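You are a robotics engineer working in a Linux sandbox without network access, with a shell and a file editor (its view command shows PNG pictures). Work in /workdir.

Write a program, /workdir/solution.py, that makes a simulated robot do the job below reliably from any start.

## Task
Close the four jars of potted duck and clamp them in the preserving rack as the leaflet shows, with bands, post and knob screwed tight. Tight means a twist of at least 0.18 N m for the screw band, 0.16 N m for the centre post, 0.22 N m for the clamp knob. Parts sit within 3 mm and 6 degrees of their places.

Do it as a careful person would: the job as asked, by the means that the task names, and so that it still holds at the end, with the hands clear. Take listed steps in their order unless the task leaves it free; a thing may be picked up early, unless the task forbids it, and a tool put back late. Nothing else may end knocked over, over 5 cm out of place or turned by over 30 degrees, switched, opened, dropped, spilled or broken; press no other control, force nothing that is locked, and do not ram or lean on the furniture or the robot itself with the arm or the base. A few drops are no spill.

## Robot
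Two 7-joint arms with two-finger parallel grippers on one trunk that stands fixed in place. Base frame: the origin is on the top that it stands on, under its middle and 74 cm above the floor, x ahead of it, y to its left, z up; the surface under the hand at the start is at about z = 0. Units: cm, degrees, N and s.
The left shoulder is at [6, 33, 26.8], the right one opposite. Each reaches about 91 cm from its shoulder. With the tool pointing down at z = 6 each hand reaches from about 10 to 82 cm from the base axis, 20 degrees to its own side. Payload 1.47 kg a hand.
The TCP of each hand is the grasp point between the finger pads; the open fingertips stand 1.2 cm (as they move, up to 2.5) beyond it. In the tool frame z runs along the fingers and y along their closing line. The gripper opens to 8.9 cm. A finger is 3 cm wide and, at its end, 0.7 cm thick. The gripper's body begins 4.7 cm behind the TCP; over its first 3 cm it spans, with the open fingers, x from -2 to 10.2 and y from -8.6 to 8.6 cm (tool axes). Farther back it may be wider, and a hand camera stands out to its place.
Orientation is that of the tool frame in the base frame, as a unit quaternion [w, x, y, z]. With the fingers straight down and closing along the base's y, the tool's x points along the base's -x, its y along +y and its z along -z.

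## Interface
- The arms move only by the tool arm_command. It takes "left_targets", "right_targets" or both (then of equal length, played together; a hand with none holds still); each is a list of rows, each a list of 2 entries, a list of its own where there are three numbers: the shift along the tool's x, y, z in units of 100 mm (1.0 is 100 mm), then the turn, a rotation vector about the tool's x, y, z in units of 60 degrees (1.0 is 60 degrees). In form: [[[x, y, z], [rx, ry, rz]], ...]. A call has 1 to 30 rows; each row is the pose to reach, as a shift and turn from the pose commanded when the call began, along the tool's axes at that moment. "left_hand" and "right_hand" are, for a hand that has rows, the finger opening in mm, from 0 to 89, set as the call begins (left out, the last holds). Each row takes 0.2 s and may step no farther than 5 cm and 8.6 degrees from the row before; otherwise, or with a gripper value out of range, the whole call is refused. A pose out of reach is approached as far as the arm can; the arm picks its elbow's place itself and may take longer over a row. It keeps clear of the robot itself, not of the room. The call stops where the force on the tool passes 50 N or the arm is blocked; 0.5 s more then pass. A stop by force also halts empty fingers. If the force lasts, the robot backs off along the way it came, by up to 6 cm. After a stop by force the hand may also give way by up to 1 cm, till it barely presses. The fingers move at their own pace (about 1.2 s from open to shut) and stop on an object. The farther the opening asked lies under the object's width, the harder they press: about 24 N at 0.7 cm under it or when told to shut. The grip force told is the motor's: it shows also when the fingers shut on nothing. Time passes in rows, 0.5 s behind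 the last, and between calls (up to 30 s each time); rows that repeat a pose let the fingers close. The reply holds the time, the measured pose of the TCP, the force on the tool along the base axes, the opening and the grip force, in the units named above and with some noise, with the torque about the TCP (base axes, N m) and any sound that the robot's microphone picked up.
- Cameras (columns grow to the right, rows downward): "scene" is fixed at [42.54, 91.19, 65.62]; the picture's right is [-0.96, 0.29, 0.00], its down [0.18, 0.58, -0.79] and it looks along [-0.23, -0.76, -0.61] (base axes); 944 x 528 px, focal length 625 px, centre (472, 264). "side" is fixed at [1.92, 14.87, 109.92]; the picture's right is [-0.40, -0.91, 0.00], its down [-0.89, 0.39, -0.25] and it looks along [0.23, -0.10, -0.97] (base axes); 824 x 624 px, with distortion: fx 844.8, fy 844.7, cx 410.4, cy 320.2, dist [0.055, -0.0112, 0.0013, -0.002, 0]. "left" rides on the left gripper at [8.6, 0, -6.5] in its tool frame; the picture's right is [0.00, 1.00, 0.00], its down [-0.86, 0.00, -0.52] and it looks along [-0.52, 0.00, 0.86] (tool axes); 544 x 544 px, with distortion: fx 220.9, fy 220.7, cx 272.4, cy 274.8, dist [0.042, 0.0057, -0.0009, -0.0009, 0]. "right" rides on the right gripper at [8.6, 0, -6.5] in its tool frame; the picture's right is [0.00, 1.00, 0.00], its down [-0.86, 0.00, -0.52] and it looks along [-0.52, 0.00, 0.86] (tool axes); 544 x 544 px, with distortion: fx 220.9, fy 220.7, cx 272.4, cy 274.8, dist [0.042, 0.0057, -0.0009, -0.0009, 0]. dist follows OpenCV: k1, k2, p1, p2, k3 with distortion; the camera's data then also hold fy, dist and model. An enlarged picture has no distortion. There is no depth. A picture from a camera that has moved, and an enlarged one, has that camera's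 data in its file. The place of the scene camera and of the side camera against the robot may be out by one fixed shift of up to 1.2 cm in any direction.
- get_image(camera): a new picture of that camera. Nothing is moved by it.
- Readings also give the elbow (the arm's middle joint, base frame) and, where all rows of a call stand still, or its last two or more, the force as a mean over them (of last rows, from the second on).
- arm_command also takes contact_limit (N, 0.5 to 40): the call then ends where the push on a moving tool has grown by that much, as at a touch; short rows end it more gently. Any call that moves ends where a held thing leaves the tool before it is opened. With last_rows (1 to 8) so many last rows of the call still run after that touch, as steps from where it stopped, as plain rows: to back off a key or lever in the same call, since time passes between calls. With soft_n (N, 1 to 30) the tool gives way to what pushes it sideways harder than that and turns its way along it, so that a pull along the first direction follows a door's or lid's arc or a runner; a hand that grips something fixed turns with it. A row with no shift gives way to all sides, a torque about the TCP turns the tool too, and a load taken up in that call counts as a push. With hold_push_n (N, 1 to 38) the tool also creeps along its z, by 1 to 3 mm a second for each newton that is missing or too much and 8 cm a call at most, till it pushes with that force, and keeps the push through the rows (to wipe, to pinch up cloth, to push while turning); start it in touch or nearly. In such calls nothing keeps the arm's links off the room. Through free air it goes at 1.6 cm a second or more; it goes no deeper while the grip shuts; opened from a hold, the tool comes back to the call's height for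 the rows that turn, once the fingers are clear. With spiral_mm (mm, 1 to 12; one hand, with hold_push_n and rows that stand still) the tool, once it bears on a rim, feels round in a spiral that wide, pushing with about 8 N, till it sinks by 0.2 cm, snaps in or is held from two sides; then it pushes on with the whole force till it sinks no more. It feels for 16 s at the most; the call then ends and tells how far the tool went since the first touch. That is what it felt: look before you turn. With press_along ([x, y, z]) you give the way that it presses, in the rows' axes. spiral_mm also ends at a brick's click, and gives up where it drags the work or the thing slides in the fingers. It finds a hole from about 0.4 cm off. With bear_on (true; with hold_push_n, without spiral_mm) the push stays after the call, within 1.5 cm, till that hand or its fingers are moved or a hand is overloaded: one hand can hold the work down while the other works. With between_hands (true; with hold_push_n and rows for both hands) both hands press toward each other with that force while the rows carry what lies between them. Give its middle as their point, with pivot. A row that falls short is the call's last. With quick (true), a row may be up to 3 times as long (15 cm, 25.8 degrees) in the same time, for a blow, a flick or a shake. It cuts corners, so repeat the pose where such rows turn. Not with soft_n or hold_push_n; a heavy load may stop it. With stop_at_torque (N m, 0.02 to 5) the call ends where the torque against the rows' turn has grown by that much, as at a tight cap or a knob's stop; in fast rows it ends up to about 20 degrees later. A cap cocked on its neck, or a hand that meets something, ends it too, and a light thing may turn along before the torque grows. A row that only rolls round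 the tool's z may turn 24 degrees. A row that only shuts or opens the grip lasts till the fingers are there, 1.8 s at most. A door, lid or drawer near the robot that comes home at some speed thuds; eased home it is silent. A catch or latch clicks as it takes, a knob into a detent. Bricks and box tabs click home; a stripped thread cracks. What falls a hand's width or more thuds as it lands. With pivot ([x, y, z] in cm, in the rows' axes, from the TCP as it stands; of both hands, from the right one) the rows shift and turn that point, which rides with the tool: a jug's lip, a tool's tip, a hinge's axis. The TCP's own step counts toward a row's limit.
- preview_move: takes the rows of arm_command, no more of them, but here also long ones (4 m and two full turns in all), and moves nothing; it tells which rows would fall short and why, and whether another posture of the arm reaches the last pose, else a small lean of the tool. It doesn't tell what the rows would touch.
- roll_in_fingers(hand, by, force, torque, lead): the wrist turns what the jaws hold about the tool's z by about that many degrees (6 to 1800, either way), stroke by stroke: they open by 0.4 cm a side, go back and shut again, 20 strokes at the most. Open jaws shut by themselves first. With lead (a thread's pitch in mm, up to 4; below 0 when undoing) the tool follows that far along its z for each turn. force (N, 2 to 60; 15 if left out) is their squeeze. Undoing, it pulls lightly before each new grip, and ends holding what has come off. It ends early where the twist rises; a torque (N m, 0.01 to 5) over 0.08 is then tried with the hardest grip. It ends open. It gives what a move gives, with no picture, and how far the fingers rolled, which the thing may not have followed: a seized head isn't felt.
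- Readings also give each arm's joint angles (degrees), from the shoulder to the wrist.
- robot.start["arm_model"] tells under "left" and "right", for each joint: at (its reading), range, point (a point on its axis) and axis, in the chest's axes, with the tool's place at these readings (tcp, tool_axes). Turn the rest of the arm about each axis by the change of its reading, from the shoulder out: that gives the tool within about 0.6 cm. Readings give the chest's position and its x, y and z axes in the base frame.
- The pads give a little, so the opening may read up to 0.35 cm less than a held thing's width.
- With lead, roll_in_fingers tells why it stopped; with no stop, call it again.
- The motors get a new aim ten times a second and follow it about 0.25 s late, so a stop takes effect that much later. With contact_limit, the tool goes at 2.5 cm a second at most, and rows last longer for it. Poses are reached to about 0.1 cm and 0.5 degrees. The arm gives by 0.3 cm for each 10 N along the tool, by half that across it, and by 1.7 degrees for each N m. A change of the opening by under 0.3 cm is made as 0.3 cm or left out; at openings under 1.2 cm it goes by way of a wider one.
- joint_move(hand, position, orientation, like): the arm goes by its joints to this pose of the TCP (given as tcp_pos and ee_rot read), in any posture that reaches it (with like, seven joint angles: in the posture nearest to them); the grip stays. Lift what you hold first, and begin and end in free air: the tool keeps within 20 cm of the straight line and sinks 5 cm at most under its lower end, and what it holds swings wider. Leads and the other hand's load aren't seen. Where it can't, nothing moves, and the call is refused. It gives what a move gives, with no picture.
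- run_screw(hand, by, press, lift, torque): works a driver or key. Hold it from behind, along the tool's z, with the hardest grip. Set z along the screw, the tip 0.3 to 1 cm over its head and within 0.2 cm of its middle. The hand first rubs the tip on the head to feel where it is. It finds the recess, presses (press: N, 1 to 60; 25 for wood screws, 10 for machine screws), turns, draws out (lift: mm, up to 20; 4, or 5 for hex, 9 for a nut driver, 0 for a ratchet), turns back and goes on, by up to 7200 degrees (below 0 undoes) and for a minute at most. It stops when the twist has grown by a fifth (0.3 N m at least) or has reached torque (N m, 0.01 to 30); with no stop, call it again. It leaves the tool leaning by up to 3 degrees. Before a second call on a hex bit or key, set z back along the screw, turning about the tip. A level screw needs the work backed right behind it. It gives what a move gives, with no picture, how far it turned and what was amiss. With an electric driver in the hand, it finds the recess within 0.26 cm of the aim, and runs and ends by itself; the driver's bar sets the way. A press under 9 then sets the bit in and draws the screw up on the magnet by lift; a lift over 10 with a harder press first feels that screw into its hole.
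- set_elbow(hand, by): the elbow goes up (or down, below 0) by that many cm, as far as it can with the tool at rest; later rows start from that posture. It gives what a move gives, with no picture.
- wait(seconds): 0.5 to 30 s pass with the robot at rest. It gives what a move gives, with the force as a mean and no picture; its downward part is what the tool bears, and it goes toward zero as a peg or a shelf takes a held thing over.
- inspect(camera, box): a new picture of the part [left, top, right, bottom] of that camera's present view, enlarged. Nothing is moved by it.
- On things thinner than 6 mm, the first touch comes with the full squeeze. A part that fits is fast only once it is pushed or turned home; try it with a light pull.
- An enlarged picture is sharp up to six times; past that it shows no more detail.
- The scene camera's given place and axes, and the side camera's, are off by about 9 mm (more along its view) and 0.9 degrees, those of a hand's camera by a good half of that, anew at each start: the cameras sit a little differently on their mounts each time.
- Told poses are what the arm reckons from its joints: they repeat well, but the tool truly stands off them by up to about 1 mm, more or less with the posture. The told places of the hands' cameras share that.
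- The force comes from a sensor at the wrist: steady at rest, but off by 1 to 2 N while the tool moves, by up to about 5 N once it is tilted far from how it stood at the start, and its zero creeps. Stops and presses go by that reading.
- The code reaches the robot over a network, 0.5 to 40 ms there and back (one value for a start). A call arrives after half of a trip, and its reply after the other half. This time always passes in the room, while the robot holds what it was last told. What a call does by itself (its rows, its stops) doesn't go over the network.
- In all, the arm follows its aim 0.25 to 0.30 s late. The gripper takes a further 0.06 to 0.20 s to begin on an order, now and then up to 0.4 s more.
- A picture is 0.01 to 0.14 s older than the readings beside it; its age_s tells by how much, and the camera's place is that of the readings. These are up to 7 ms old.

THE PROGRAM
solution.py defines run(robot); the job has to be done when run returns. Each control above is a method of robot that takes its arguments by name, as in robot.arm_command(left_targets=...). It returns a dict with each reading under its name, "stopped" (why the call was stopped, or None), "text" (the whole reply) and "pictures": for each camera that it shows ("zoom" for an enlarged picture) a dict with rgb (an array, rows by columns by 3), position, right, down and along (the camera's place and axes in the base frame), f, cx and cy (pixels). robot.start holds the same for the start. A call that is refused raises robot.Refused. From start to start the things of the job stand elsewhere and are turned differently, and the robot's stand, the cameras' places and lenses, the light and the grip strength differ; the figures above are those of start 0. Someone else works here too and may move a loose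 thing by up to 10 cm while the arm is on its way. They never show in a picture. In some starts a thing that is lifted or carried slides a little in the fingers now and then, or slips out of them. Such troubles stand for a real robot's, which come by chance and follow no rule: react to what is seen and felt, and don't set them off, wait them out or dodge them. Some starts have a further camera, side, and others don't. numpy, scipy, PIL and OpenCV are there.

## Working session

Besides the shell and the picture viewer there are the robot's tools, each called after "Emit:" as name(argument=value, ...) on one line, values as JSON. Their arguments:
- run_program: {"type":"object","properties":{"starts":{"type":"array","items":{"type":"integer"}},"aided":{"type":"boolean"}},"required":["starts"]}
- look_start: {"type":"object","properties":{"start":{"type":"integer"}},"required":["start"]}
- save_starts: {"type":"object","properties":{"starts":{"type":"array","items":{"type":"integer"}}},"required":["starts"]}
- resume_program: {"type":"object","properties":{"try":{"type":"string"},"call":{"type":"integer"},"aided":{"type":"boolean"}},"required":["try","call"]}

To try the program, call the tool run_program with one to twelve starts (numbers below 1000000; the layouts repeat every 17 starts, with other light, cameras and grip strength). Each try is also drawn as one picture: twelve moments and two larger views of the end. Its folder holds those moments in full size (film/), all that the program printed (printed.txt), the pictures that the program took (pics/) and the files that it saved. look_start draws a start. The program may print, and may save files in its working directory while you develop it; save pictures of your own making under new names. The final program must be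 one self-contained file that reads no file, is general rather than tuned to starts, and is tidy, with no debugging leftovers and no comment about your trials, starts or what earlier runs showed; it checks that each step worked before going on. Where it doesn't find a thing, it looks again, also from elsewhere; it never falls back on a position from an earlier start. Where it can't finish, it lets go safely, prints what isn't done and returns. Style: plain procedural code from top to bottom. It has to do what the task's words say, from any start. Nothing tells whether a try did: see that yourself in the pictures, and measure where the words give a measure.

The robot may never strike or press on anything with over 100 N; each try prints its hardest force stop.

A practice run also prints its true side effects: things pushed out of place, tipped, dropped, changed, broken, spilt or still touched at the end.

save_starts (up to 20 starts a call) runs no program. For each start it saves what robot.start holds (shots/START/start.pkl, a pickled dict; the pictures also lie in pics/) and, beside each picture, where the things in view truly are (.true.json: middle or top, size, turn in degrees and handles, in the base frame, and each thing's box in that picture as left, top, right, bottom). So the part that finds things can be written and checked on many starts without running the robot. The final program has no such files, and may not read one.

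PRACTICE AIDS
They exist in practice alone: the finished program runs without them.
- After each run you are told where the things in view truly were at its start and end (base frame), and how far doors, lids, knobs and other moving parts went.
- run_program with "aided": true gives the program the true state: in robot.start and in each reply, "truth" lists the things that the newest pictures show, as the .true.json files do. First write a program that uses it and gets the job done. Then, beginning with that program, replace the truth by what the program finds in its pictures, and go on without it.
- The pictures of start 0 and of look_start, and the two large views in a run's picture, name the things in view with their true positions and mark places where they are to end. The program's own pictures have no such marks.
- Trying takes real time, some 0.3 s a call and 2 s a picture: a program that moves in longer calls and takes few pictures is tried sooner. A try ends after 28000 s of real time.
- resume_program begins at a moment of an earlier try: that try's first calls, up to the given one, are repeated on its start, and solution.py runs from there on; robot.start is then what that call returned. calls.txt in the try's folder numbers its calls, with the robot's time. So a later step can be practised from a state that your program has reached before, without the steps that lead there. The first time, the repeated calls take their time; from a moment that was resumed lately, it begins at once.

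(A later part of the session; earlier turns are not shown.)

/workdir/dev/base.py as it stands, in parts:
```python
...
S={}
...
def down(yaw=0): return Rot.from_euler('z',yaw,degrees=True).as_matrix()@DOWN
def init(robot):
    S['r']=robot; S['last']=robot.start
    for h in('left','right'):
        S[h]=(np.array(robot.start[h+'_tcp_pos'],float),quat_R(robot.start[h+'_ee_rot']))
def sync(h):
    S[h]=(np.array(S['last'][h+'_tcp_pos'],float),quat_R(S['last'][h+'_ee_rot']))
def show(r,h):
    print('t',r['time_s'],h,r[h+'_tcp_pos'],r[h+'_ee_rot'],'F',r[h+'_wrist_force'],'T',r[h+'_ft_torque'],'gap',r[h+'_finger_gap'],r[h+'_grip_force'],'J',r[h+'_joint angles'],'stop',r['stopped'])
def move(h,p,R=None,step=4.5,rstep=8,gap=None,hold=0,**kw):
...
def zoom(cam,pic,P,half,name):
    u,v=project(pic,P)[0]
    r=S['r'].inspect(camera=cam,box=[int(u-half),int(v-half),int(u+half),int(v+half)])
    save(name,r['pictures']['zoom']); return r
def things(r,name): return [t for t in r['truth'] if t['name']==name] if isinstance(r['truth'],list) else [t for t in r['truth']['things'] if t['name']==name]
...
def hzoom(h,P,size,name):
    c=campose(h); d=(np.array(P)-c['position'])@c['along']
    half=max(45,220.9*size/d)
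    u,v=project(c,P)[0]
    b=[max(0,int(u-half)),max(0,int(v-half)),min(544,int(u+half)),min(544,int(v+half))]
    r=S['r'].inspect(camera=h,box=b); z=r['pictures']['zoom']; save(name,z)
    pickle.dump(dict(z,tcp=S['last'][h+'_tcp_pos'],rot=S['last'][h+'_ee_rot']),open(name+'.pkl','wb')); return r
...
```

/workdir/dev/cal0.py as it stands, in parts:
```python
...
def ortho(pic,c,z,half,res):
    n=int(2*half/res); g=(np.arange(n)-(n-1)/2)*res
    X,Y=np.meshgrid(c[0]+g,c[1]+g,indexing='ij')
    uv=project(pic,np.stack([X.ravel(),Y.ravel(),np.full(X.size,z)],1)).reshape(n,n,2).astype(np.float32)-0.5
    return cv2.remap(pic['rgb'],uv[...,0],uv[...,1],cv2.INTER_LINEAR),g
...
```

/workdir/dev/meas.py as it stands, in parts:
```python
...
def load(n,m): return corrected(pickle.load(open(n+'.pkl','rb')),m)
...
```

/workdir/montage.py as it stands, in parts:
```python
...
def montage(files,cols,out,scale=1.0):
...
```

Emit:
resume_program(try="006_start0", call=102, aided=true)

```text
start 0: the program ran to its end; ended at 244 s after 17 calls; force stops 0; side effects: pd band0 is still touched; pd jar2 is still touched; picture: runs/007_start0/film.png
truly, at the start (base frame, cm): preserving rack middle [31.8, 17.0, 1.0], turned -80.0 degrees; potted duck jar middle [19.6, 44.8, 4.5], turned -24.0 degrees; glass lid middle [15.9, -2.9, 0.8], turned -113.0 degrees; potted duck jar middle [23.8, 35.9, 4.5], turned 32.0 degrees; glass lid middle [1.3, -19.5, 0.7], turned 138.0 degrees; potted duck jar middle [35.7, 37.2, 4.5], turned 81.0 degrees; glass lid middle [21.2, -16.6, 1.6], turned -90.0 degrees; potted duck jar middle [20.3, 53.6, 4.5], turned 46.0 degrees; glass lid middle [13.0, -14.0, 0.7], turned 157.0 degrees; hold-down cross middle [38.8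, -6.0, 1.8], turned -90.0 degrees; screw band middle [28.2, -1.0, 2.0], turned 90.0 degrees; screw band middle [28.2, -8.8, 2.0], turned 90.0 degrees; screw band middle [28.9, -21.0, 2.0], turned -159.0 degrees; screw band middle [40.0, -29.0, 1.7], turned -127.0 degrees; centre post middle [35.4, 53.7, 6.4], turned 84.0 degrees; clamp knob middle [27.4, -29.3, 1.1], turned -120.0 degrees
truly, at the end (base frame, cm): preserving rack middle [31.8, 17.0, 1.0], turned -79.0 degrees; potted duck jar middle [19.6, 44.8, 4.5], turned -24.0 degrees; glass lid middle [15.9, -2.9, 0.8], turned -113.0 degrees; potted duck jar middle [23.8, 35.9, 4.5], turned 32.0 degrees; glass lid middle [1.3, -19.5, 0.7], turned 138.0 degrees; potted duck jar middle [36.8, 13.6, 4.2], turned 12.0 degrees; glass lid middle [36.7, 13.7, 7.9], turned -148.0 degrees; potted duck jar middle [20.3, 53.6, 4.5], turned 46.0 degrees; glass lid middle [13.0, -14.0, 0.7], turned 157.0 degrees; hold-down cross middle [38.8, -6.0, 1.8], turned -90.0 degrees; screw band middle [36.8, 13.7, 8.1], turned 174.0 degrees; screw band middle [28.2, -8.8, 2.0], turned 90.0 degrees; screw band middle [28.9, -21.0, 2.0], turned -159.0 degrees; screw band middle [40.0, -29.0, 1.7], turned -127.0 degrees; centre post middle [31.8, 17.0, 6.2], turned 85.0 degrees; clamp knob middle [27.4, -29.3, 1.1], turned -120.0 degrees
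-0.4, -3.3, 10.8] T [-0.1, 0.1, 0.02] gap 5.12 22.5 J [2.8, 49.7, 68.0, 102.3, -51.3, 65.2, -42.4] stop None
   >> right joints allow a turn about the tool's z of: [240.0, -140.0]
    TRUE [('preser', [31.8, 17.0, 1.0], -79.0, 0), ('potted', [36.8, 13.6, 4.3], 81.0, 0), ('glass ', [36.7, 13.6, 7.9], -80.0, 0), ('screw ', [36.8, 13.6, 8.2], -49.0, 0)]
push 10
t 237.2 right [36.83, 13.66, 9.71] [0.001, 0.639, 0.769, 0.004] F [-0.5, -3.0, 9.2] T [-0.03, 0.1, 0.02] gap 5.12 23.1 J [5.3, 45.3, 63.1, 103.0, -46.3, 61.6, -15.0] stop None
   >> right joints allow a turn about the tool's z of: [210.0, -170.0]
    TRUE [('preser', [31.8, 17.0, 1.0], -79.0, 0), ('potted', [36.8, 13.6, 4.3], 81.0, 0), ('glass ', [36.7, 13.6, 7.9], -80.0, 0), ('screw ', [36.8, 13.6, 8.2], -79.0, 0)]
push 20
t 238.8 right [36.86, 13.78, 8.79] [-0.001, 0.816, 0.578, 0.006] F [0.3, -1.5, 12.7] T [0.02, 0.08, 0.01] gap 5.08 22.7 J [9.1, 42.0, 56.9, 103.7, -41.9, 57.4, 12.6] stop None
   >> right joints allow a turn about the tool's z of: [180.0, -200.0]
    TRUE [('preser', [31.8, 17.0, 1.0], -79.0, 0), ('potted', [36.8, 13.6, 4.3], 80.0, 0), ('glass ', [36.8, 13.6, 7.9], -80.0, 0), ('screw ', [36.8, 13.6, 8.1], -105.0, 0)]
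push 20
t 240.4 right [36.89, 13.73, 8.13] [0.0, 0.937, 0.35, 0.004] F [-1.6, -6.8, 20.1] T [0.0, 0.17, 0.17] gap 4.99 21.2 J [13.6, 39.1, 50.6, 104.0, -37.0, 54.6, 39.3] stop None
   >> right joints allow a turn about the tool's z of: [190.0, -230.0]
    TRUE [('preser', [31.8, 17.0, 1.0], -79.0, 0), ('potted', [36.8, 13.6, 4.3], 70.0, 0), ('glass ', [36.7, 13.7, 7.9], -90.0, 0), ('screw ', [36.8, 13.7, 8.1], -128.0, 0)]
push 30
t 242.0 right [37.1, 13.72, 8.07] [0.001, 0.995, 0.095, 0.006] F [-1.4, -9.1, 28.3] T [-0.45, 0.11, 0.23] gap 5.04 22.4 J [18.4, 36.0, 44.2, 104.4, -31.9, 52.4, 66.3] stop None
   >> right joints allow a turn about the tool's z of: [160.0, -260.0]
    TRUE [('preser', [31.8, 17.0, 1.0], -79.0, 0), ('potted', [36.8, 13.7, 4.2], 42.0, 0), ('glass ', [36.8, 13.7, 7.9], -118.0, 0), ('screw ', [36.8, 13.7, 8.1], -156.0, 0)]
push 30
t 243.6 right [37.07, 13.58, 8.08] [0.002, 0.986, -0.165, 0.001] F [-3.2, -13.6, 29.7] T [-0.39, 0.26, 0.28] gap 5.04 22.9 J [23.2, 33.5, 38.0, 104.6, -26.2, 51.1, 92.5] stop None
   >> right joints allow a turn about the tool's z of: [130.0, -290.0]
    TRUE [('preser', [31.8, 17.0, 1.0], -79.0, 0), ('potted', [36.8, 13.6, 4.2], 12.0, 0), ('glass ', [36.7, 13.7, 7.9], -148.0, 0), ('screw ', [36.8, 13.7, 8.1], 174.0, 0)]
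```

```bash
cd /workdir/runs/007_start0; cat printed.txt | sed 's/ J \[[^]]*\]//' | cut -c1-300
```

```text
    TRUE [('preser', [31.8, 17.0, 1.0], -79.0, 0), ('potted', [36.8, 13.5, 4.3], 81.0, 0), ('glass ', [36.7, 13.5, 7.9], -80.0, 0), ('screw ', [36.8, 13.5, 8.3], 10.0, 0)]
    TRUE [('preser', [31.8, 17.0, 1.0], -79.0, 0), ('potted', [36.8, 13.6, 4.3], 81.0, 0), ('glass ', [36.7, 13.6, 7.9], -80.0, 0), ('screw ', [36.8, 13.6, 8.3], 10.0, 0)]
push 10
t 233.9 right [36.82, 13.64, 9.78] [0.0, 0.169, 0.986, 0.003] F [-0.1, -2.4, 9.3] T [-0.14, 0.03, 0.03] gap 5.12 23.7 stop None
   >> right joints allow a turn about the tool's z of: [270.0, -110.0]
    TRUE [('preser', [31.8, 17.0, 1.0], -79.0, 0), ('potted', [36.8, 13.6, 4.3], 81.0, 0), ('glass ', [36.7, 13.6, 7.9], -80.0, 0), ('screw ', [36.8, 13.6, 8.2], -20.0, 0)]
push 10
t 235.5 right [36.82, 13.66, 9.75] [0.001, 0.418, 0.909, 0.002] F [-0.4, -3.3, 10.8] T [-0.1, 0.1, 0.02] gap 5.12 22.5 stop None
   >> right joints allow a turn about the tool's z of: [240.0, -140.0]
    TRUE [('preser', [31.8, 17.0, 1.0], -79.0, 0), ('potted', [36.8, 13.6, 4.3], 81.0, 0), ('glass ', [36.7, 13.6, 7.9], -80.0, 0), ('screw ', [36.8, 13.6, 8.2], -49.0, 0)]
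push 10
t 237.2 right [36.83, 13.66, 9.71] [0.001, 0.639, 0.769, 0.004] F [-0.5, -3.0, 9.2] T [-0.03, 0.1, 0.02] gap 5.12 23.1 stop None
   >> right joints allow a turn about the tool's z of: [210.0, -170.0]
    TRUE [('preser', [31.8, 17.0, 1.0], -79.0, 0), ('potted', [36.8, 13.6, 4.3], 81.0, 0), ('glass ', [36.7, 13.6, 7.9], -80.0, 0), ('screw ', [36.8, 13.6, 8.2], -79.0, 0)]
push 20
t 238.8 right [36.86, 13.78, 8.79] [-0.001, 0.816, 0.578, 0.006] F [0.3, -1.5, 12.7] T [0.02, 0.08, 0.01] gap 5.08 22.7 stop None
   >> right joints allow a turn about the tool's z of: [180.0, -200.0]
    TRUE [('preser', [31.8, 17.0, 1.0], -79.0, 0), ('potted', [36.8, 13.6, 4.3], 80.0, 0), ('glass ', [36.8, 13.6, 7.9], -80.0, 0), ('screw ', [36.8, 13.6, 8.1], -105.0, 0)]
push 20
t 240.4 right [36.89, 13.73, 8.13] [0.0, 0.937, 0.35, 0.004] F [-1.6, -6.8, 20.1] T [0.0, 0.17, 0.17] gap 4.99 21.2 stop None
   >> right joints allow a turn about the tool's z of: [190.0, -230.0]
    TRUE [('preser', [31.8, 17.0, 1.0], -79.0, 0), ('potted', [36.8, 13.6, 4.3], 70.0, 0), ('glass ', [36.7, 13.7, 7.9], -90.0, 0), ('screw ', [36.8, 13.7, 8.1], -128.0, 0)]
push 30
t 242.0 right [37.1, 13.72, 8.07] [0.001, 0.995, 0.095, 0.006] F [-1.4, -9.1, 28.3] T [-0.45, 0.11, 0.23] gap 5.04 22.4 stop None
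   >> right joints allow a turn about the tool's z of: [160.0, -260.0]
    TRUE [('preser', [31.8, 17.0, 1.0], -79.0, 0), ('potted', [36.8, 13.7, 4.2], 42.0, 0), ('glass ', [36.8, 13.7, 7.9], -118.0, 0), ('screw ', [36.8, 13.7, 8.1], -156.0, 0)]
push 30
t 243.6 right [37.07, 13.58, 8.08] [0.002, 0.986, -0.165, 0.001] F [-3.2, -13.6, 29.7] T [-0.39, 0.26, 0.28] gap 5.04 22.9 stop None
   >> right joints allow a turn about the tool's z of: [130.0, -290.0]
    TRUE [('preser', [31.8, 17.0, 1.0], -79.0, 0), ('potted', [36.8, 13.6, 4.2], 12.0, 0), ('glass ', [36.7, 13.7, 7.9], -148.0, 0), ('screw ', [36.8, 13.7, 8.1], 174.0, 0)]
```

```bash
cd /workdir; cat >> dev/base.py <<'EOF'
def yaws(c=(36.8,13.5)):
    r=S['r'].get_image(camera='scene')
    print('    TRUE',[(t['name'][:6],t['centre'],t['yaw'],t['tilt']) for t in r['truth'] if abs(t['centre'][0]-c[0])<1 and abs(t['centre'][1]-c[1])<1 or 'rack' in t['name']])
def twist(h,a,step=12,hold=0,dz=0,**kw):
    n=int(np.ceil(abs(a)/step))
    rows=[[[0,0,dz*(i+1)/n/10],[0,0,a*(i+1)/n/60]] for i in range(n)]; rows+=[rows[-1]]*hold
    r=S['r'].arm_command(**{h+'_targets':rows},**kw); S['last']=r; sync(h); show(r,h); return r
def still(h,n,**kw):
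    r=S['r'].arm_command(**{h+'_targets':[[[0,0,0],[0,0,0]]]*n},**kw); S['last']=r; sync(h); show(r,h); return r
EOF
cat dev/base.py > solution.py; cat >> solution.py <<'EOF'
def run(robot):
    init(robot); yaws()
    still('right',10,hold_push_n=9)
    for k in range(3):
        for i in range(4):
            twist('right',50,10,hold_push_n=9); yaws()
        still('right',1,right_hand=60)
        twist('right',-200,20)
        move('right',[36.8,13.53,9.85-0.1*k],hold=1)
        still('right',1,right_hand=0)
        still('right',10,hold_push_n=9)
    still('right',1,right_hand=60)
    move('right',[36.8,13.53,11.9],down(10))
    still('right',1,right_hand=33)
    move('right',[36.8,13.53,11.0],step=0.1,contact_limit=5)
    for push in (15,25,35):
        still('right',10,hold_push_n=push)
        for i in range(2):
            twist('right',24,6,hold_push_n=push); yaws()
    hzoom('right',[36.8,13.5,8],4,'press')
EOF
```

```text
(no output)
```

Emit:
resume_program(try="006_start0", call=102, aided=true)

```text
start 0: the program ran to its end; ended at 304 s after 61 calls; force stops 0; side effects: pd band0 is still touched; picture: runs/008_start0/film.png
truly, at the start (base frame, cm): preserving rack middle [31.8, 17.0, 1.0], turned -80.0 degrees; potted duck jar middle [19.6, 44.8, 4.5], turned -24.0 degrees; glass lid middle [15.9, -2.9, 0.8], turned -113.0 degrees; potted duck jar middle [23.8, 35.9, 4.5], turned 32.0 degrees; glass lid middle [1.3, -19.5, 0.7], turned 138.0 degrees; potted duck jar middle [35.7, 37.2, 4.5], turned 81.0 degrees; glass lid middle [21.2, -16.6, 1.6], turned -90.0 degrees; potted duck jar middle [20.3, 53.6, 4.5], turned 46.0 degrees; glass lid middle [13.0, -14.0, 0.7], turned 157.0 degrees; hold-down cross middle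 [38.8, -6.0, 1.8], turned -90.0 degrees; screw band middle [28.2, -1.0, 2.0], turned 90.0 degrees; screw band middle [28.2, -8.8, 2.0], turned 90.0 degrees; screw band middle [28.9, -21.0, 2.0], turned -159.0 degrees; screw band middle [40.0, -29.0, 1.7], turned -127.0 degrees; centre post middle [35.4, 53.7, 6.4], turned 84.0 degrees; clamp knob middle [27.4, -29.3, 1.1], turned -120.0 degrees
truly, at the end (base frame, cm): preserving rack middle [31.8, 17.0, 1.0], turned -79.0 degrees; potted duck jar middle [19.6, 44.8, 4.5], turned -24.0 degrees; glass lid middle [15.9, -2.9, 0.8], turned -113.0 degrees; potted duck jar middle [23.8, 35.9, 4.5], turned 32.0 degrees; glass lid middle [1.3, -19.5, 0.7], turned 138.0 degrees; potted duck jar middle [36.7, 13.6, 4.2], turned -135.0 degrees; glass lid middle [36.8, 13.6, 7.9], turned 64.0 degrees; potted duck jar middle [20.3, 53.6, 4.5], turned 46.0 degrees; glass lid middle [13.0, -14.0, 0.7], turned 157.0 degrees; hold-down cross middle [38.8, -6.0, 1.8], turned -90.0 degrees; screw band middle [36.7, 13.6, 7.7], turned 58.0 degrees; screw band middle [28.2, -8.8, 2.0], turned 90.0 degrees; screw band middle [28.9, -21.0, 2.0], turned -159.0 degrees; screw band middle [40.0, -29.0, 1.7], turned -127.0 degrees; centre post middle [31.8, 17.0, 6.2], turned 85.0 degrees; clamp knob middle [27.4, -29.3, 1.1], turned -120.0 degrees
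01] F [0.2, -0.1, 0.1] T [0.03, 0.02, -0.01] gap 3.31 0.0 J [4.4, 45.0, 65.1, 101.7, -45.5, 64.3, -101.0] stop stopped in row 3 (right hand): the held thing left the tool; the commanded pose is now the measured one
    TRUE [('preser', [31.8, 17.0, 1.0], -79.0, 0), ('potted', [36.8, 13.6, 4.3], -63.0, 0), ('glass ', [36.8, 13.6, 7.9], 137.0, 0), ('screw ', [36.8, 13.6, 7.8], 133.0, 0)]
t 292.3 right [37.15, 13.69, 11.18] [0.002, 0.155, 0.988, 0.001] F [1.4, -3.9, 15.1] T [-0.21, 0.07, 0.05] gap 3.44 1.7 J [6.9, 42.0, 60.9, 101.8, -41.7, 61.9, -79.4] stop None
    TRUE [('preser', [31.8, 17.0, 1.0], -79.0, 0), ('potted', [36.8, 13.6, 4.3], -77.0, 0), ('glass ', [36.8, 13.7, 7.9], 123.0, 0), ('screw ', [36.7, 13.6, 7.7], 118.0, 0)]
t 294.9 right [37.18, 13.83, 11.23] [0.003, 0.155, 0.988, -0.001] F [0.4, -6.9, 25.3] T [-0.44, 0.14, 0.05] gap 3.17 4.8 J [7.4, 42.1, 60.6, 101.3, -41.8, 62.3, -79.4] stop None
t 296.3 right [37.23, 13.64, 11.24] [0.003, 0.354, 0.935, 0.0] F [0.4, -9.8, 27.1] T [-0.52, 0.31, 0.22] gap 3.19 4.3 J [9.7, 38.9, 56.5, 102.1, -37.7, 60.0, -58.0] stop None
    TRUE [('preser', [31.8, 17.0, 1.0], -79.0, 0), ('potted', [36.7, 13.6, 4.2], -97.0, 0), ('glass ', [36.8, 13.7, 7.9], 102.0, 0), ('screw ', [36.7, 13.6, 7.7], 96.0, 0)]
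t 297.7 right [37.22, 13.56, 11.29] [0.003, 0.542, 0.841, -0.001] F [0.4, -11.5, 25.5] T [-0.42, 0.26, 0.17] gap 3.17 4.1 J [12.6, 36.1, 52.1, 102.5, -33.5, 58.2, -36.6] stop None
    TRUE [('preser', [31.8, 17.0, 1.0], -79.0, 0), ('potted', [36.7, 13.6, 4.3], -118.0, 1), ('glass ', [36.8, 13.7, 7.9], 81.0, 1), ('screw ', [36.7, 13.7, 7.8], 75.0, 1)]
t 300.3 right [37.26, 13.63, 11.25] [0.003, 0.542, 0.841, -0.001] F [-0.7, -15.2, 34.8] T [-0.58, 0.37, 0.21] gap 3.24 6.1 J [12.8, 36.2, 51.9, 102.3, -33.6, 58.3, -36.5] stop None
t 302.0 right [37.34, 13.83, 10.97] [0.006, 0.705, 0.709, 0.007] F [1.2, -6.3, 24.7] T [-0.2, -0.14, 0.16] gap 4.15 5.0 J [16.6, 33.8, 46.8, 103.1, -30.4, 55.6, -14.2] stop None
    TRUE [('preser', [31.8, 17.0, 1.0], -79.0, 0), ('potted', [36.8, 13.6, 4.3], -130.0, 0), ('glass ', [36.8, 13.6, 7.9], 69.0, 0), ('screw ', [36.8, 13.7, 7.7], 63.0, 0)]
t 304.1 right [37.68, 14.14, 11.16] [0.001, 0.838, 0.545, 0.016] F [4.2, -4.1, 33.3] T [-0.35, -0.2, 0.13] gap 3.19 6.7 J [20.5, 31.7, 41.7, 103.2, -26.9, 53.5, 7.8] stop None
    TRUE [('preser', [31.8, 17.0, 1.0], -79.0, 0), ('potted', [36.7, 13.6, 4.2], -135.0, 0), ('glass ', [36.8, 13.6, 7.9], 64.0, 0), ('screw ', [36.7, 13.6, 7.7], 58.0, 0)]
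```

```bash
cd /workdir/runs/008_start0; cat printed.txt | sed 's/ J \[[^]]*\]//; s/] \[[^]]*\] F/] F/' | cut -c1-220
```

```text
    TRUE [('preser', [31.8, 17.0, 1.0], -79.0, 0), ('potted', [36.8, 13.5, 4.3], 81.0, 0), ('glass ', [36.7, 13.5, 7.9], -80.0, 0), ('screw ', [36.8, 13.5, 8.3], 10.0, 0)]
t 232.3 right [36.83, 13.63, 9.82] F [-0.2, -2.2, 8.6] T [-0.08, 0.05, 0.02] gap 5.12 22.9 stop None
t 233.9 right [36.83, 13.64, 9.76] F [0.0, -3.1, 9.0] T [-0.12, 0.07, 0.02] gap 5.12 23.1 stop None
    TRUE [('preser', [31.8, 17.0, 1.0], -79.0, 0), ('potted', [36.8, 13.6, 4.3], 81.0, 0), ('glass ', [36.7, 13.6, 7.9], -80.0, 0), ('screw ', [36.8, 13.6, 8.2], -39.0, 0)]
t 235.5 right [36.83, 13.63, 9.7] F [-0.8, -2.3, 7.2] T [-0.03, 0.02, 0.02] gap 5.12 23.2 stop None
    TRUE [('preser', [31.8, 17.0, 1.0], -79.0, 0), ('potted', [36.8, 13.6, 4.3], 81.0, 0), ('glass ', [36.7, 13.6, 7.9], -80.0, 0), ('screw ', [36.8, 13.6, 8.1], -90.0, 0)]
t 237.1 right [36.84, 13.66, 9.65] F [1.0, -2.2, 7.2] T [0.09, -0.01, 0.03] gap 5.12 23.0 stop None
    TRUE [('preser', [31.8, 17.0, 1.0], -79.0, 0), ('potted', [36.8, 13.6, 4.3], 80.0, 0), ('glass ', [36.7, 13.6, 7.9], -80.0, 0), ('screw ', [36.8, 13.7, 8.1], -139.0, 0)]
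t 238.7 right [36.85, 13.63, 9.55] F [0.1, -2.1, 7.0] T [-0.06, 0.07, 0.02] gap 5.12 23.0 stop None
    TRUE [('preser', [31.8, 17.0, 1.0], -79.0, 0), ('potted', [36.8, 13.6, 4.3], 80.0, 0), ('glass ', [36.7, 13.6, 7.9], -80.0, 0), ('screw ', [36.8, 13.6, 8.0], 171.0, 0)]
t 240.3 right [36.84, 13.62, 9.55] F [0.2, -0.1, 0.0] T [0.03, 0.02, 0.01] gap 6.04 0.1 stop None
t 242.9 right [36.72, 13.55, 9.1] F [0.1, 0.0, 0.0] T [0.02, 0.02, 0.0] gap 6.04 0.0 stop None
t 243.9 right [36.83, 13.48, 9.89] F [0.0, -0.1, -0.1] T [0.02, 0.0, 0.0] gap 6.04 0.0 stop None
t 245.6 right [36.83, 13.49, 9.91] F [0.1, -0.1, 0.2] T [0.01, 0.0, 0.0] gap 5.12 22.6 stop None
t 248.2 right [36.86, 13.62, 9.84] F [-0.5, -2.7, 8.4] T [-0.01, 0.05, -0.02] gap 5.12 23.5 stop None
t 249.8 right [36.86, 13.64, 9.77] F [-0.9, -3.1, 8.7] T [-0.08, 0.08, 0.02] gap 5.12 23.4 stop None
    TRUE [('preser', [31.8, 17.0, 1.0], -79.0, 0), ('potted', [36.9, 13.6, 4.3], 80.0, 0), ('glass ', [36.8, 13.6, 7.9], -80.0, 0), ('screw ', [36.9, 13.6, 8.0], 121.0, 0)]
t 251.4 right [36.88, 13.65, 9.65] F [-0.3, -0.5, 7.6] T [0.07, -0.01, 0.02] gap 5.12 22.8 stop None
    TRUE [('preser', [31.8, 17.0, 1.0], -79.0, 0), ('potted', [36.9, 13.6, 4.3], 80.0, 0), ('glass ', [36.8, 13.6, 7.9], -80.0, 0), ('screw ', [36.9, 13.6, 7.9], 72.0, 0)]
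t 253.2 right [36.89, 13.65, 9.53] F [-1.0, -0.7, 7.8] T [0.1, 0.04, 0.03] gap 5.08 23.1 stop None
    TRUE [('preser', [31.8, 17.0, 1.0], -79.0, 0), ('potted', [36.9, 13.6, 4.3], 80.0, 0), ('glass ', [36.8, 13.6, 7.9], -80.0, 0), ('screw ', [36.9, 13.6, 7.9], 23.0, 0)]
t 254.8 right [36.93, 13.64, 9.4] F [0.7, -0.8, 7.3] T [-0.07, 0.05, 0.02] gap 5.08 22.8 stop None
    TRUE [('preser', [31.8, 17.0, 1.0], -79.0, 0), ('potted', [36.9, 13.6, 4.3], 80.0, 0), ('glass ', [36.8, 13.6, 7.9], -80.0, 0), ('screw ', [36.9, 13.6, 7.8], -26.0, 0)]
t 256.4 right [36.91, 13.63, 9.39] F [0.2, -0.1, -0.1] T [0.01, 0.03, -0.01] gap 6.0 0.1 stop None
t 259.0 right [36.81, 13.53, 8.92] F [0.2, -0.2, 0.0] T [0.05, 0.03, 0.0] gap 6.0 0.0 stop None
t 260.0 right [36.84, 13.5, 9.74] F [0.1, -0.1, 0.1] T [0.02, 0.02, -0.01] gap 6.0 0.0 stop None
t 261.9 right [36.83, 13.51, 9.75] F [0.2, -0.2, 0.3] T [0.04, 0.01, 0.0] gap 5.04 23.7 stop None
t 264.5 right [36.83, 13.6, 9.75] F [-0.6, -2.5, 8.7] T [-0.07, 0.04, -0.02] gap 5.04 23.2 stop None
t 266.1 right [36.85, 13.65, 9.68] F [-1.2, -2.8, 8.7] T [-0.07, 0.09, 0.02] gap 5.04 24.3 stop None
    TRUE [('preser', [31.8, 17.0, 1.0], -79.0, 0), ('potted', [36.9, 13.6, 4.3], 80.0, 0), ('glass ', [36.8, 13.6, 7.9], -80.0, 0), ('screw ', [36.9, 13.6, 7.8], -76.0, 0)]
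t 267.7 right [36.82, 13.67, 9.64] F [-0.4, -0.9, 7.5] T [-0.03, 0.01, 0.04] gap 5.04 23.1 stop None
    TRUE [('preser', [31.8, 17.0, 1.0], -79.0, 0), ('potted', [36.8, 13.6, 4.3], 37.0, 0), ('glass ', [36.7, 13.7, 7.9], -123.0, 0), ('screw ', [36.8, 13.6, 7.8], -125.0, 0)]
t 269.6 right [36.9, 13.67, 9.63] F [-0.6, -0.5, 6.8] T [0.0, -0.11, -0.02] gap 5.08 23.9 stop None
    TRUE [('preser', [31.8, 17.0, 1.0], -79.0, 0), ('potted', [36.8, 13.6, 4.3], -12.0, 0), ('glass ', [36.8, 13.7, 7.9], -173.0, 0), ('screw ', [36.9, 13.6, 7.8], -175.0, 0)]
t 271.2 right [36.9, 13.63, 9.6] F [-0.7, -1.0, 7.5] T [-0.05, 0.08, 0.05] gap 5.08 23.3 stop None
    TRUE [('preser', [31.8, 17.0, 1.0], -79.0, 0), ('potted', [36.8, 13.6, 4.3], -62.0, 0), ('glass ', [36.9, 13.7, 7.9], 138.0, 0), ('screw ', [36.8, 13.6, 7.8], 136.0, 0)]
t 272.6 right [36.9, 13.59, 9.59] F [0.1, -0.1, 0.1] T [0.03, 0.02, 0.0] gap 6.0 0.0 stop None
t 275.2 right [36.82, 13.56, 9.07] F [0.1, -0.2, -0.1] T [0.04, 0.02, -0.01] gap 6.0 0.1 stop None
t 276.2 right [36.78, 13.52, 9.64] F [0.1, -0.2, -0.1] T [0.05, 0.02, 0.0] gap 6.0 0.1 stop None
t 278.3 right [36.79, 13.52, 9.66] F [0.1, -0.3, 0.1] T [0.05, 0.03, -0.01] gap 5.08 23.7 stop None
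t 280.9 right [36.82, 13.61, 9.62] F [-0.7, -2.5, 8.8] T [-0.07, 0.07, -0.01] gap 5.08 23.4 stop None
t 282.5 right [36.82, 13.6, 9.62] F [0.1, -0.2, 0.0] T [0.04, 0.0, -0.01] gap 6.0 0.0 stop None
t 283.4 right [36.82, 13.37, 11.38] F [0.1, -0.4, 0.1] T [0.07, 0.01, -0.02] gap 6.0 0.1 stop None
t 284.6 right [36.79, 13.38, 11.38] F [0.1, -0.2, 0.1] T [0.04, 0.01, -0.01] gap 3.29 0.1 stop None
t 286.2 right [36.76, 13.52, 11.29] F [-0.1, -0.8, 0.8] T [0.05, 0.01, -0.01] gap 3.29 0.1 stop stopped in row 5 (right hand): the force on the tool changed by as much as was asked; the commanded pose now lies on the row
t 289.4 right [36.79, 13.66, 11.3] F [-1.1, -4.5, 16.8] T [-0.19, 0.07, -0.04] gap 2.88 4.8 stop None
t 290.3 right [36.94, 13.58, 11.27] F [0.2, -0.1, 0.1] T [0.03, 0.02, -0.01] gap 3.31 0.0 stop stopped in row 3 (right hand): the held thing left the tool; the commanded pose is now the measured one
    TRUE [('preser', [31.8, 17.0, 1.0], -79.0, 0), ('potted', [36.8, 13.6, 4.3], -63.0, 0), ('glass ', [36.8, 13.6, 7.9], 137.0, 0), ('screw ', [36.8, 13.6, 7.8], 133.0, 0)]
t 292.3 right [37.15, 13.69, 11.18] F [1.4, -3.9, 15.1] T [-0.21, 0.07, 0.05] gap 3.44 1.7 stop None
    TRUE [('preser', [31.8, 17.0, 1.0], -79.0, 0), ('potted', [36.8, 13.6, 4.3], -77.0, 0), ('glass ', [36.8, 13.7, 7.9], 123.0, 0), ('screw ', [36.7, 13.6, 7.7], 118.0, 0)]
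t 294.9 right [37.18, 13.83, 11.23] F [0.4, -6.9, 25.3] T [-0.44, 0.14, 0.05] gap 3.17 4.8 stop None
t 296.3 right [37.23, 13.64, 11.24] F [0.4, -9.8, 27.1] T [-0.52, 0.31, 0.22] gap 3.19 4.3 stop None
    TRUE [('preser', [31.8, 17.0, 1.0], -79.0, 0), ('potted', [36.7, 13.6, 4.2], -97.0, 0), ('glass ', [36.8, 13.7, 7.9], 102.0, 0), ('screw ', [36.7, 13.6, 7.7], 96.0, 0)]
t 297.7 right [37.22, 13.56, 11.29] F [0.4, -11.5, 25.5] T [-0.42, 0.26, 0.17] gap 3.17 4.1 stop None
    TRUE [('preser', [31.8, 17.0, 1.0], -79.0, 0), ('potted', [36.7, 13.6, 4.3], -118.0, 1), ('glass ', [36.8, 13.7, 7.9], 81.0, 1), ('screw ', [36.7, 13.7, 7.8], 75.0, 1)]
t 300.3 right [37.26, 13.63, 11.25] F [-0.7, -15.2, 34.8] T [-0.58, 0.37, 0.21] gap 3.24 6.1 stop None
t 302.0 right [37.34, 13.83, 10.97] F [1.2, -6.3, 24.7] T [-0.2, -0.14, 0.16] gap 4.15 5.0 stop None
    TRUE [('preser', [31.8, 17.0, 1.0], -79.0, 0), ('potted', [36.8, 13.6, 4.3], -130.0, 0), ('glass ', [36.8, 13.6, 7.9], 69.0, 0), ('screw ', [36.8, 13.7, 7.7], 63.0, 0)]
t 304.1 right [37.68, 14.14, 11.16] F [4.2, -4.1, 33.3] T [-0.35, -0.2, 0.13] gap 3.19 6.7 stop None
    TRUE [('preser', [31.8, 17.0, 1.0], -79.0, 0), ('potted', [36.7, 13.6, 4.2], -135.0, 0), ('glass ', [36.8, 13.6, 7.9], 64.0, 0), ('screw ', [36.7, 13.6, 7.7], 58.0, 0)]
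```

```bash
cd /workdir; cat > dev/kin.py <<'EOF'
import numpy as np, pickle
from scipy.spatial.transform import Rotation as Rot
def skew(a): return np.array([[0,-a[2],a[1]],[a[2],0,-a[0]],[-a[1],a[0],0]])
def make(start,h):
    m=start['arm_model'][h]; c=np.array(start['chest position'])
    ax=np.array(m['axis']); ax/=np.linalg.norm(ax,axis=1)[:,None]
    return dict(at=np.array(m['at']),lim=np.array(m['range']),pt=np.array(m['point'])+c,ax=ax,K=[skew(a) for a in ax],tcp=np.array(m['tcp'])+c,R=np.array(m['tool_axes']).T)
def fk(M,q):
    R=np.eye(3); t=np.zeros(3); P=[];A=[]
    for i,a in enumerate(np.radians(q-M['at'])):
        P.append(R@M['pt'][i]+t); A.append(R@M['ax'][i])
        K=M['K'][i]; Q=np.eye(3)+np.sin(a)*K+(1-np.cos(a))*K@K
        t=t+R@(M['pt'][i]-Q@M['pt'][i]); R=R@Q
    return R@M['tcp']+t,R@M['R'],np.array(P),np.array(A)
def ik(M,p,R,q0,lock=None,it=80,margin=3):
    q=np.array(q0,float)
    for k in range(it):
        pp,RR,P,A=fk(M,q)
        e=np.r_[(p-pp)/20,Rot.from_matrix(R@RR.T).as_rotvec()]
        if np.abs(e).max()<2e-4: return q,True
        J=np.r_[np.cross(A,pp-P).T/20,A.T]
        w=np.ones(7)
        if lock is not None: w[lock]=0
        for _ in range(3):
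            Jw=J*w; d=np.degrees(Jw.T@np.linalg.solve(Jw@Jw.T+1e-3*np.eye(6),e))
            d*=min(1,25/np.abs(d).max())
            bad=((q+d>M['lim'][:,1]-margin)&(q>=M['lim'][:,1]-margin-1e-6))|((q+d<M['lim'][:,0]+margin)&(q<=M['lim'][:,0]+margin+1e-6))
            if not bad.any(): break
            w[bad]=0
        q=np.clip(q+d,M['lim'][:,0]+margin,M['lim'][:,1]-margin)
    return q,False
if __name__=='__main__':
    np.set_printoptions(precision=2,suppress=True,linewidth=160)
    st=pickle.load(open('shots/0/start.pkl','rb'))
    for h in('left','right'):
        M=make(st,h); p,R,P,A=fk(M,np.zeros(7)); print(h,p,'\n',R,'\n',np.c_[P,A])
    M=make(st,'right'); print(fk(M,np.array([39.7,-55.4,-47.6,181.2,-48.2,54.5,-139.2]))[:2]); print(fk(M,np.array([23.2,33.5,38.0,104.6,-26.2,51.1,92.5]))[0])
    for s in (2,8,12):
        st=pickle.load(open(f'shots/{s}/start.pkl','rb')); M=make(st,'left'); p,R,P,A=fk(M,np.zeros(7)); print(p,P[[2,3,4,6]].ravel(),M['lim'].ravel())
EOF
python3 dev/kin.py; python3 - <<'EOF'
import sys; sys.path.insert(0,'/workdir/dev'); from cal0 import *
sys.path.insert(0,'/workdir'); from montage import montage
ims=[]
for s in (0,1,5,9,11,12):
    st=pickle.load(open(f'/workdir/shots/{s}/start.pkl','rb'))
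    o,g=ortho(st['pictures']['side'],[25,15],0.0,55,0.17); o=(255*(o/255.)**0.7).astype(np.uint8)[:,:,::-1].copy()
    for v in range(-30,81,10):
        i=int((v-25+55)/0.17); cv2.putText(o,str(v),(0,i),0,0.4,(0,255,0)); cv2.line(o,(0,i),(700,i),(0,120,0),1)
    for v in range(-40,71,10):
        j=int((v-15+55)/0.17); cv2.putText(o,str(v),(j,10),0,0.4,(0,255,0)); cv2.line(o,(j,0),(j,700),(0,120,0),1)
    ims.append(o)
montage(ims,3,'/workdir/v/m1.png')
EOF
```

```text
left [ -4.08  33.01 115.02] 
 [[-1.  0.  0.]
 [-0. -1.  0.]
 [ 0.  0.  1.]] 
 [[  5.99  33.01  26.78   0.     0.    -1.  ]
 [  5.99  33.01  26.78  -0.     1.     0.  ]
 [  6.    33.01  56.08  -0.    -0.    -1.  ]
 [ 11.25  33.01  56.08  -0.     1.    -0.  ]
 [  3.51  33.01  90.33  -0.    -0.    -1.  ]
 [  3.51  33.01  90.33  -0.     1.    -0.  ]
 [ -4.09  33.01 100.04  -0.    -0.    -1.  ]]
right [ -4.1  -32.99 115.01] 
 [[-1. -0.  0.]
 [ 0. -1.  0.]
 [ 0.  0.  1.]] 
 [[  5.99 -32.99  26.78   0.     0.     1.  ]
 [  5.99 -32.99  26.78   0.     1.     0.  ]
 [  5.99 -32.99  56.08   0.     0.     1.  ]
 [ 11.24 -32.99  56.08   0.     1.     0.  ]
 [  3.5  -33.    90.33   0.    -0.     1.  ]
 [  3.5  -33.    90.33   0.     1.     0.  ]
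 [ -4.1  -32.99 100.03   0.     0.     1.  ]]
(array([ 24.41, -29.29,   6.04]), array([[-1.,  0.,  0.],
       [ 0.,  1.,  0.],
       [-0.,  0., -1.]]))
[37.05 13.58  8.01]
[ -4.1   33.   115.01] [  6.    33.    56.09  11.25  33.    56.08   3.5   33.    90.34  -4.09  33.   100.04] [-175.  175. -116.  118. -175.  175.   -3.  181. -175.  175.  -95.  178. -175.  175.]
[ -4.09  33.   115.02] [  6.01  33.    56.09  11.26  33.    56.1    3.51  33.    90.34  -4.09  33.   100.04] [-175.  175. -116.  118. -175.  175.   -3.  181. -175.  175.  -95.  178. -175.  175.]
[ -4.09  32.98 115.04] [  6.    32.99  56.11  11.26  32.99  56.11   3.51  32.99  90.36  -4.09  32.98 100.06] [-175.  175. -116.  118. -175.  175.   -3.  181. -175.  175.  -95.  178. -175.  175.]
```

View /workdir/v/m1.png

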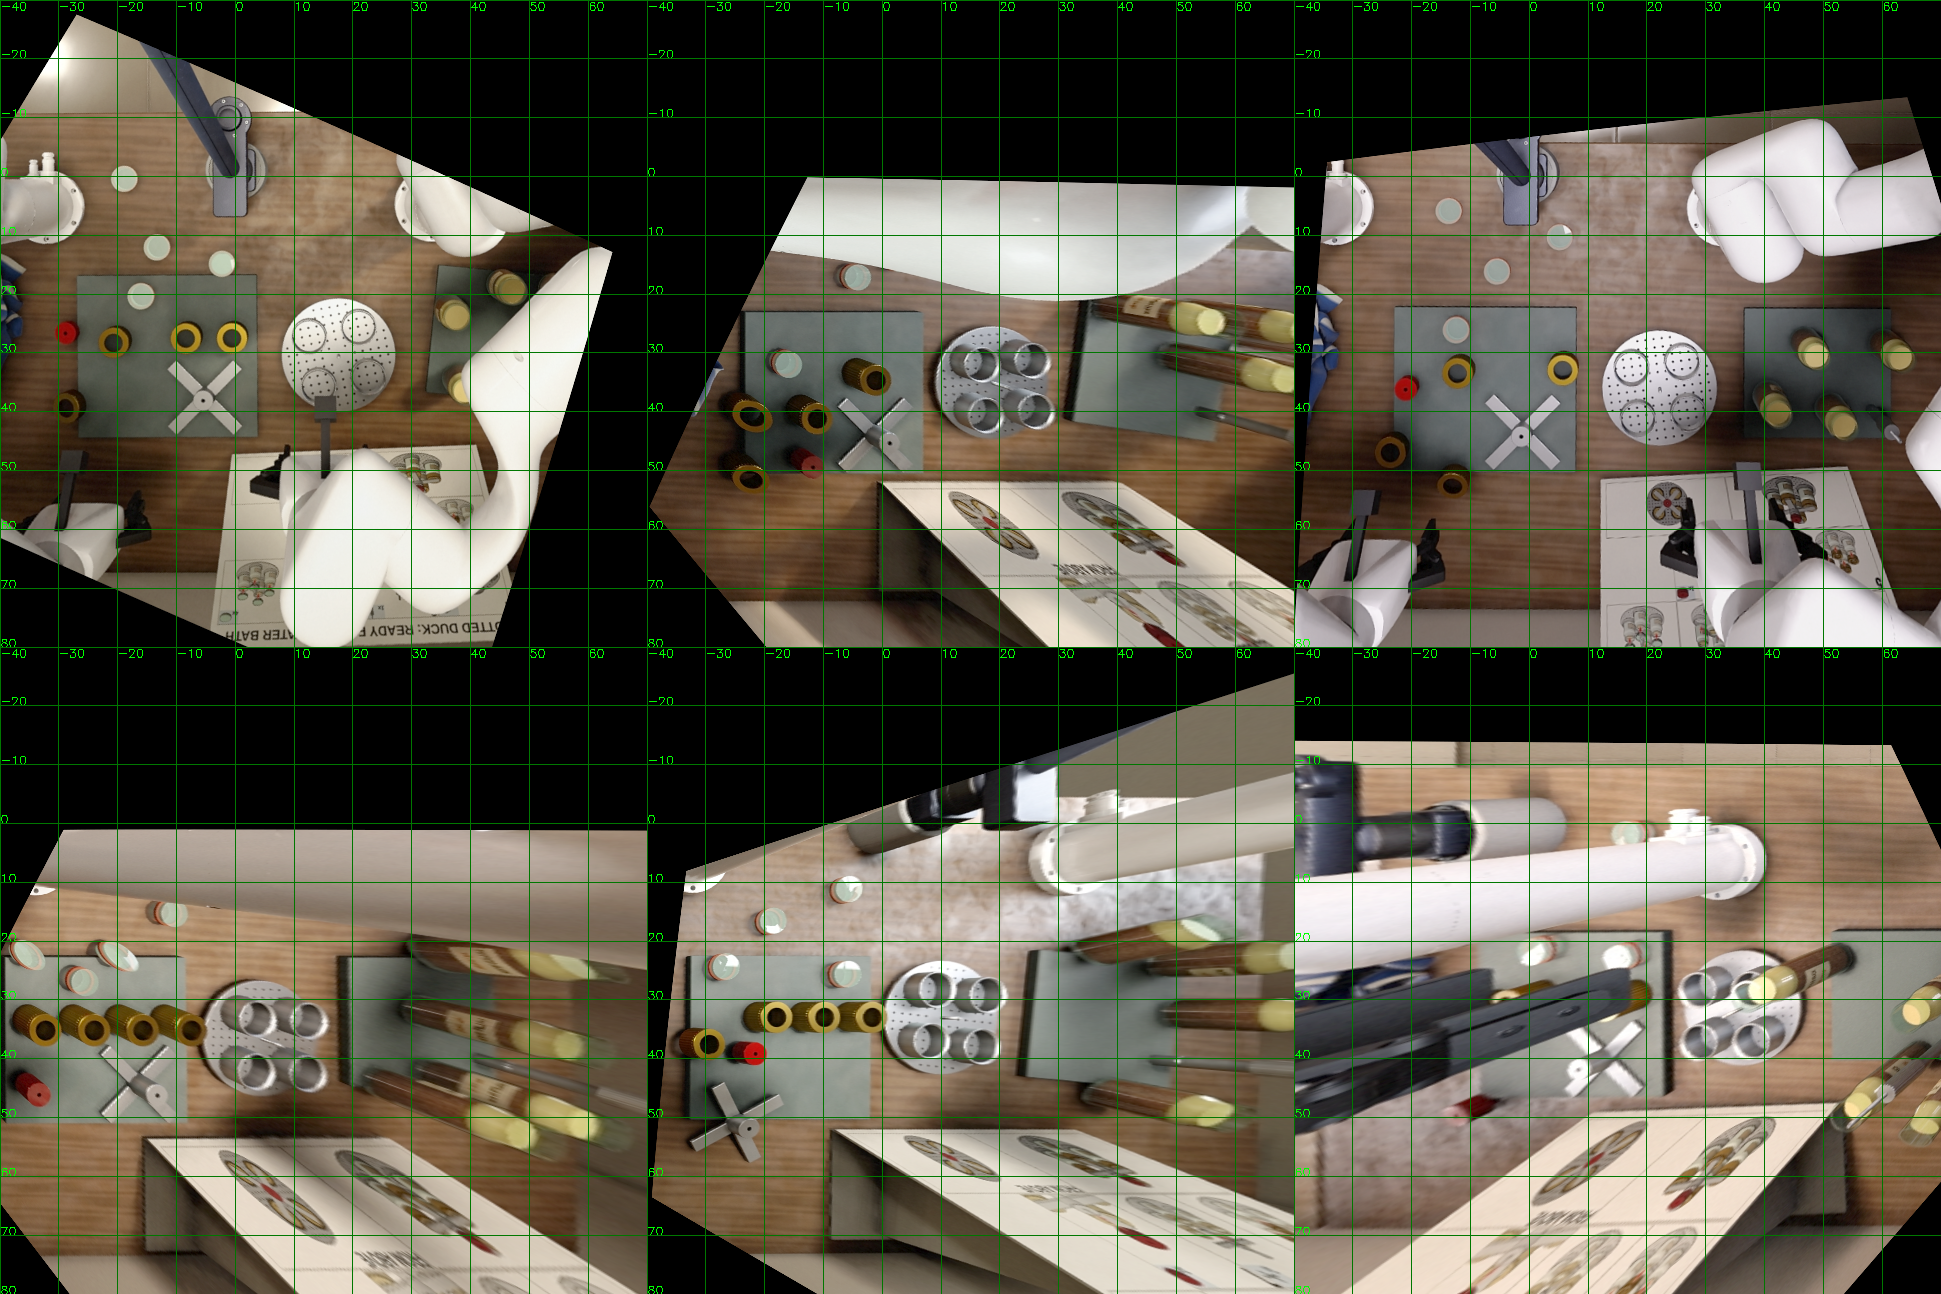

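```bash
cd /workdir; cat > dev/k2.py <<'EOF'
import sys; sys.path.insert(0,'dev'); from kin import *; from base import down,Ry,Rz
np.set_printoptions(precision=0,suppress=True,linewidth=160)
st=pickle.load(open('shots/0/start.pkl','rb')); Ms={h:make(st,h) for h in('left','right')}
def side(al,p):
    a,p=np.radians([al,p]); z=np.array([-np.cos(a)*np.cos(p),-np.sin(a)*np.cos(p),-np.sin(p)]); x=np.array([-np.cos(a)*np.sin(p),-np.sin(a)*np.sin(p),np.cos(p)])
    return np.stack([x,np.cross(z,x),z],1)
def sols(h,p,R,n=150):
    rng=np.random.default_rng(0); M=Ms[h]; out={}
    for i in range(n):
        q0=rng.uniform(M['lim'][:,0],M['lim'][:,1]); q0[2]=rng.choice([-90,-60,-30,0,30,60,90])
        q,ok=ik(M,np.array(p,float),R,q0,lock=2,it=40)
        if ok: out[tuple(np.round(q/8))]=q
    for q in sorted(out.values(),key=lambda q:(q[5]>0,q[2],q[0])):
        P=fk(M,q)[2]
        if P[3,2]>38: print('   ',q,'elbow',P[3],'wrist',P[4])
if __name__=='__main__':
    print('right hold'); sols('right',[36.8,12.5,4.4],side(-90,15))
    print('left hold near'); sols('left',[27,22,4.4],side(90,15))
    print('lid'); sols('right',[17,-28.7,2.9],down(150))
EOF
python3 dev/k2.py
```

```text
right hold
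    [  69.   37.  -30.  133.  132.   78. -157.] elbow [ 16. -14.  47.] wrist [ 34. -10.  18.]
    [  39.   33.    0.  131.  124.   65. -166.] elbow [ 22. -20.  49.] wrist [35. -9. 18.]
    [-19.  61.  60. 126. 113.  25. 171.] elbow [ 33. -37.  39.] wrist [38. -9. 18.]
left hold near
    [ -38.   56.    0.  142. -122.  -65.  -16.] elbow [28. 50. 39.] wrist [25. 48.  4.]
    [ 41.  47. -60. 156.  79. 113. 169.] elbow [27. 21. 45.] wrist [28. 44. 18.]
lid
    [  62.  -14.  -30.  170.  162.  -23. -101.] elbow [  7. -37.  56.] wrist [ 22. -23.  28.]
    [ -19.  -14.   30.  170. -162.  -23. -156.] elbow [  4. -30.  56.] wrist [ 25. -30.  28.]/workdir/dev/kin.py:26: RuntimeWarning: divide by zero encountered in scalar divide
  d*=min(1,25/np.abs(d).max())
```

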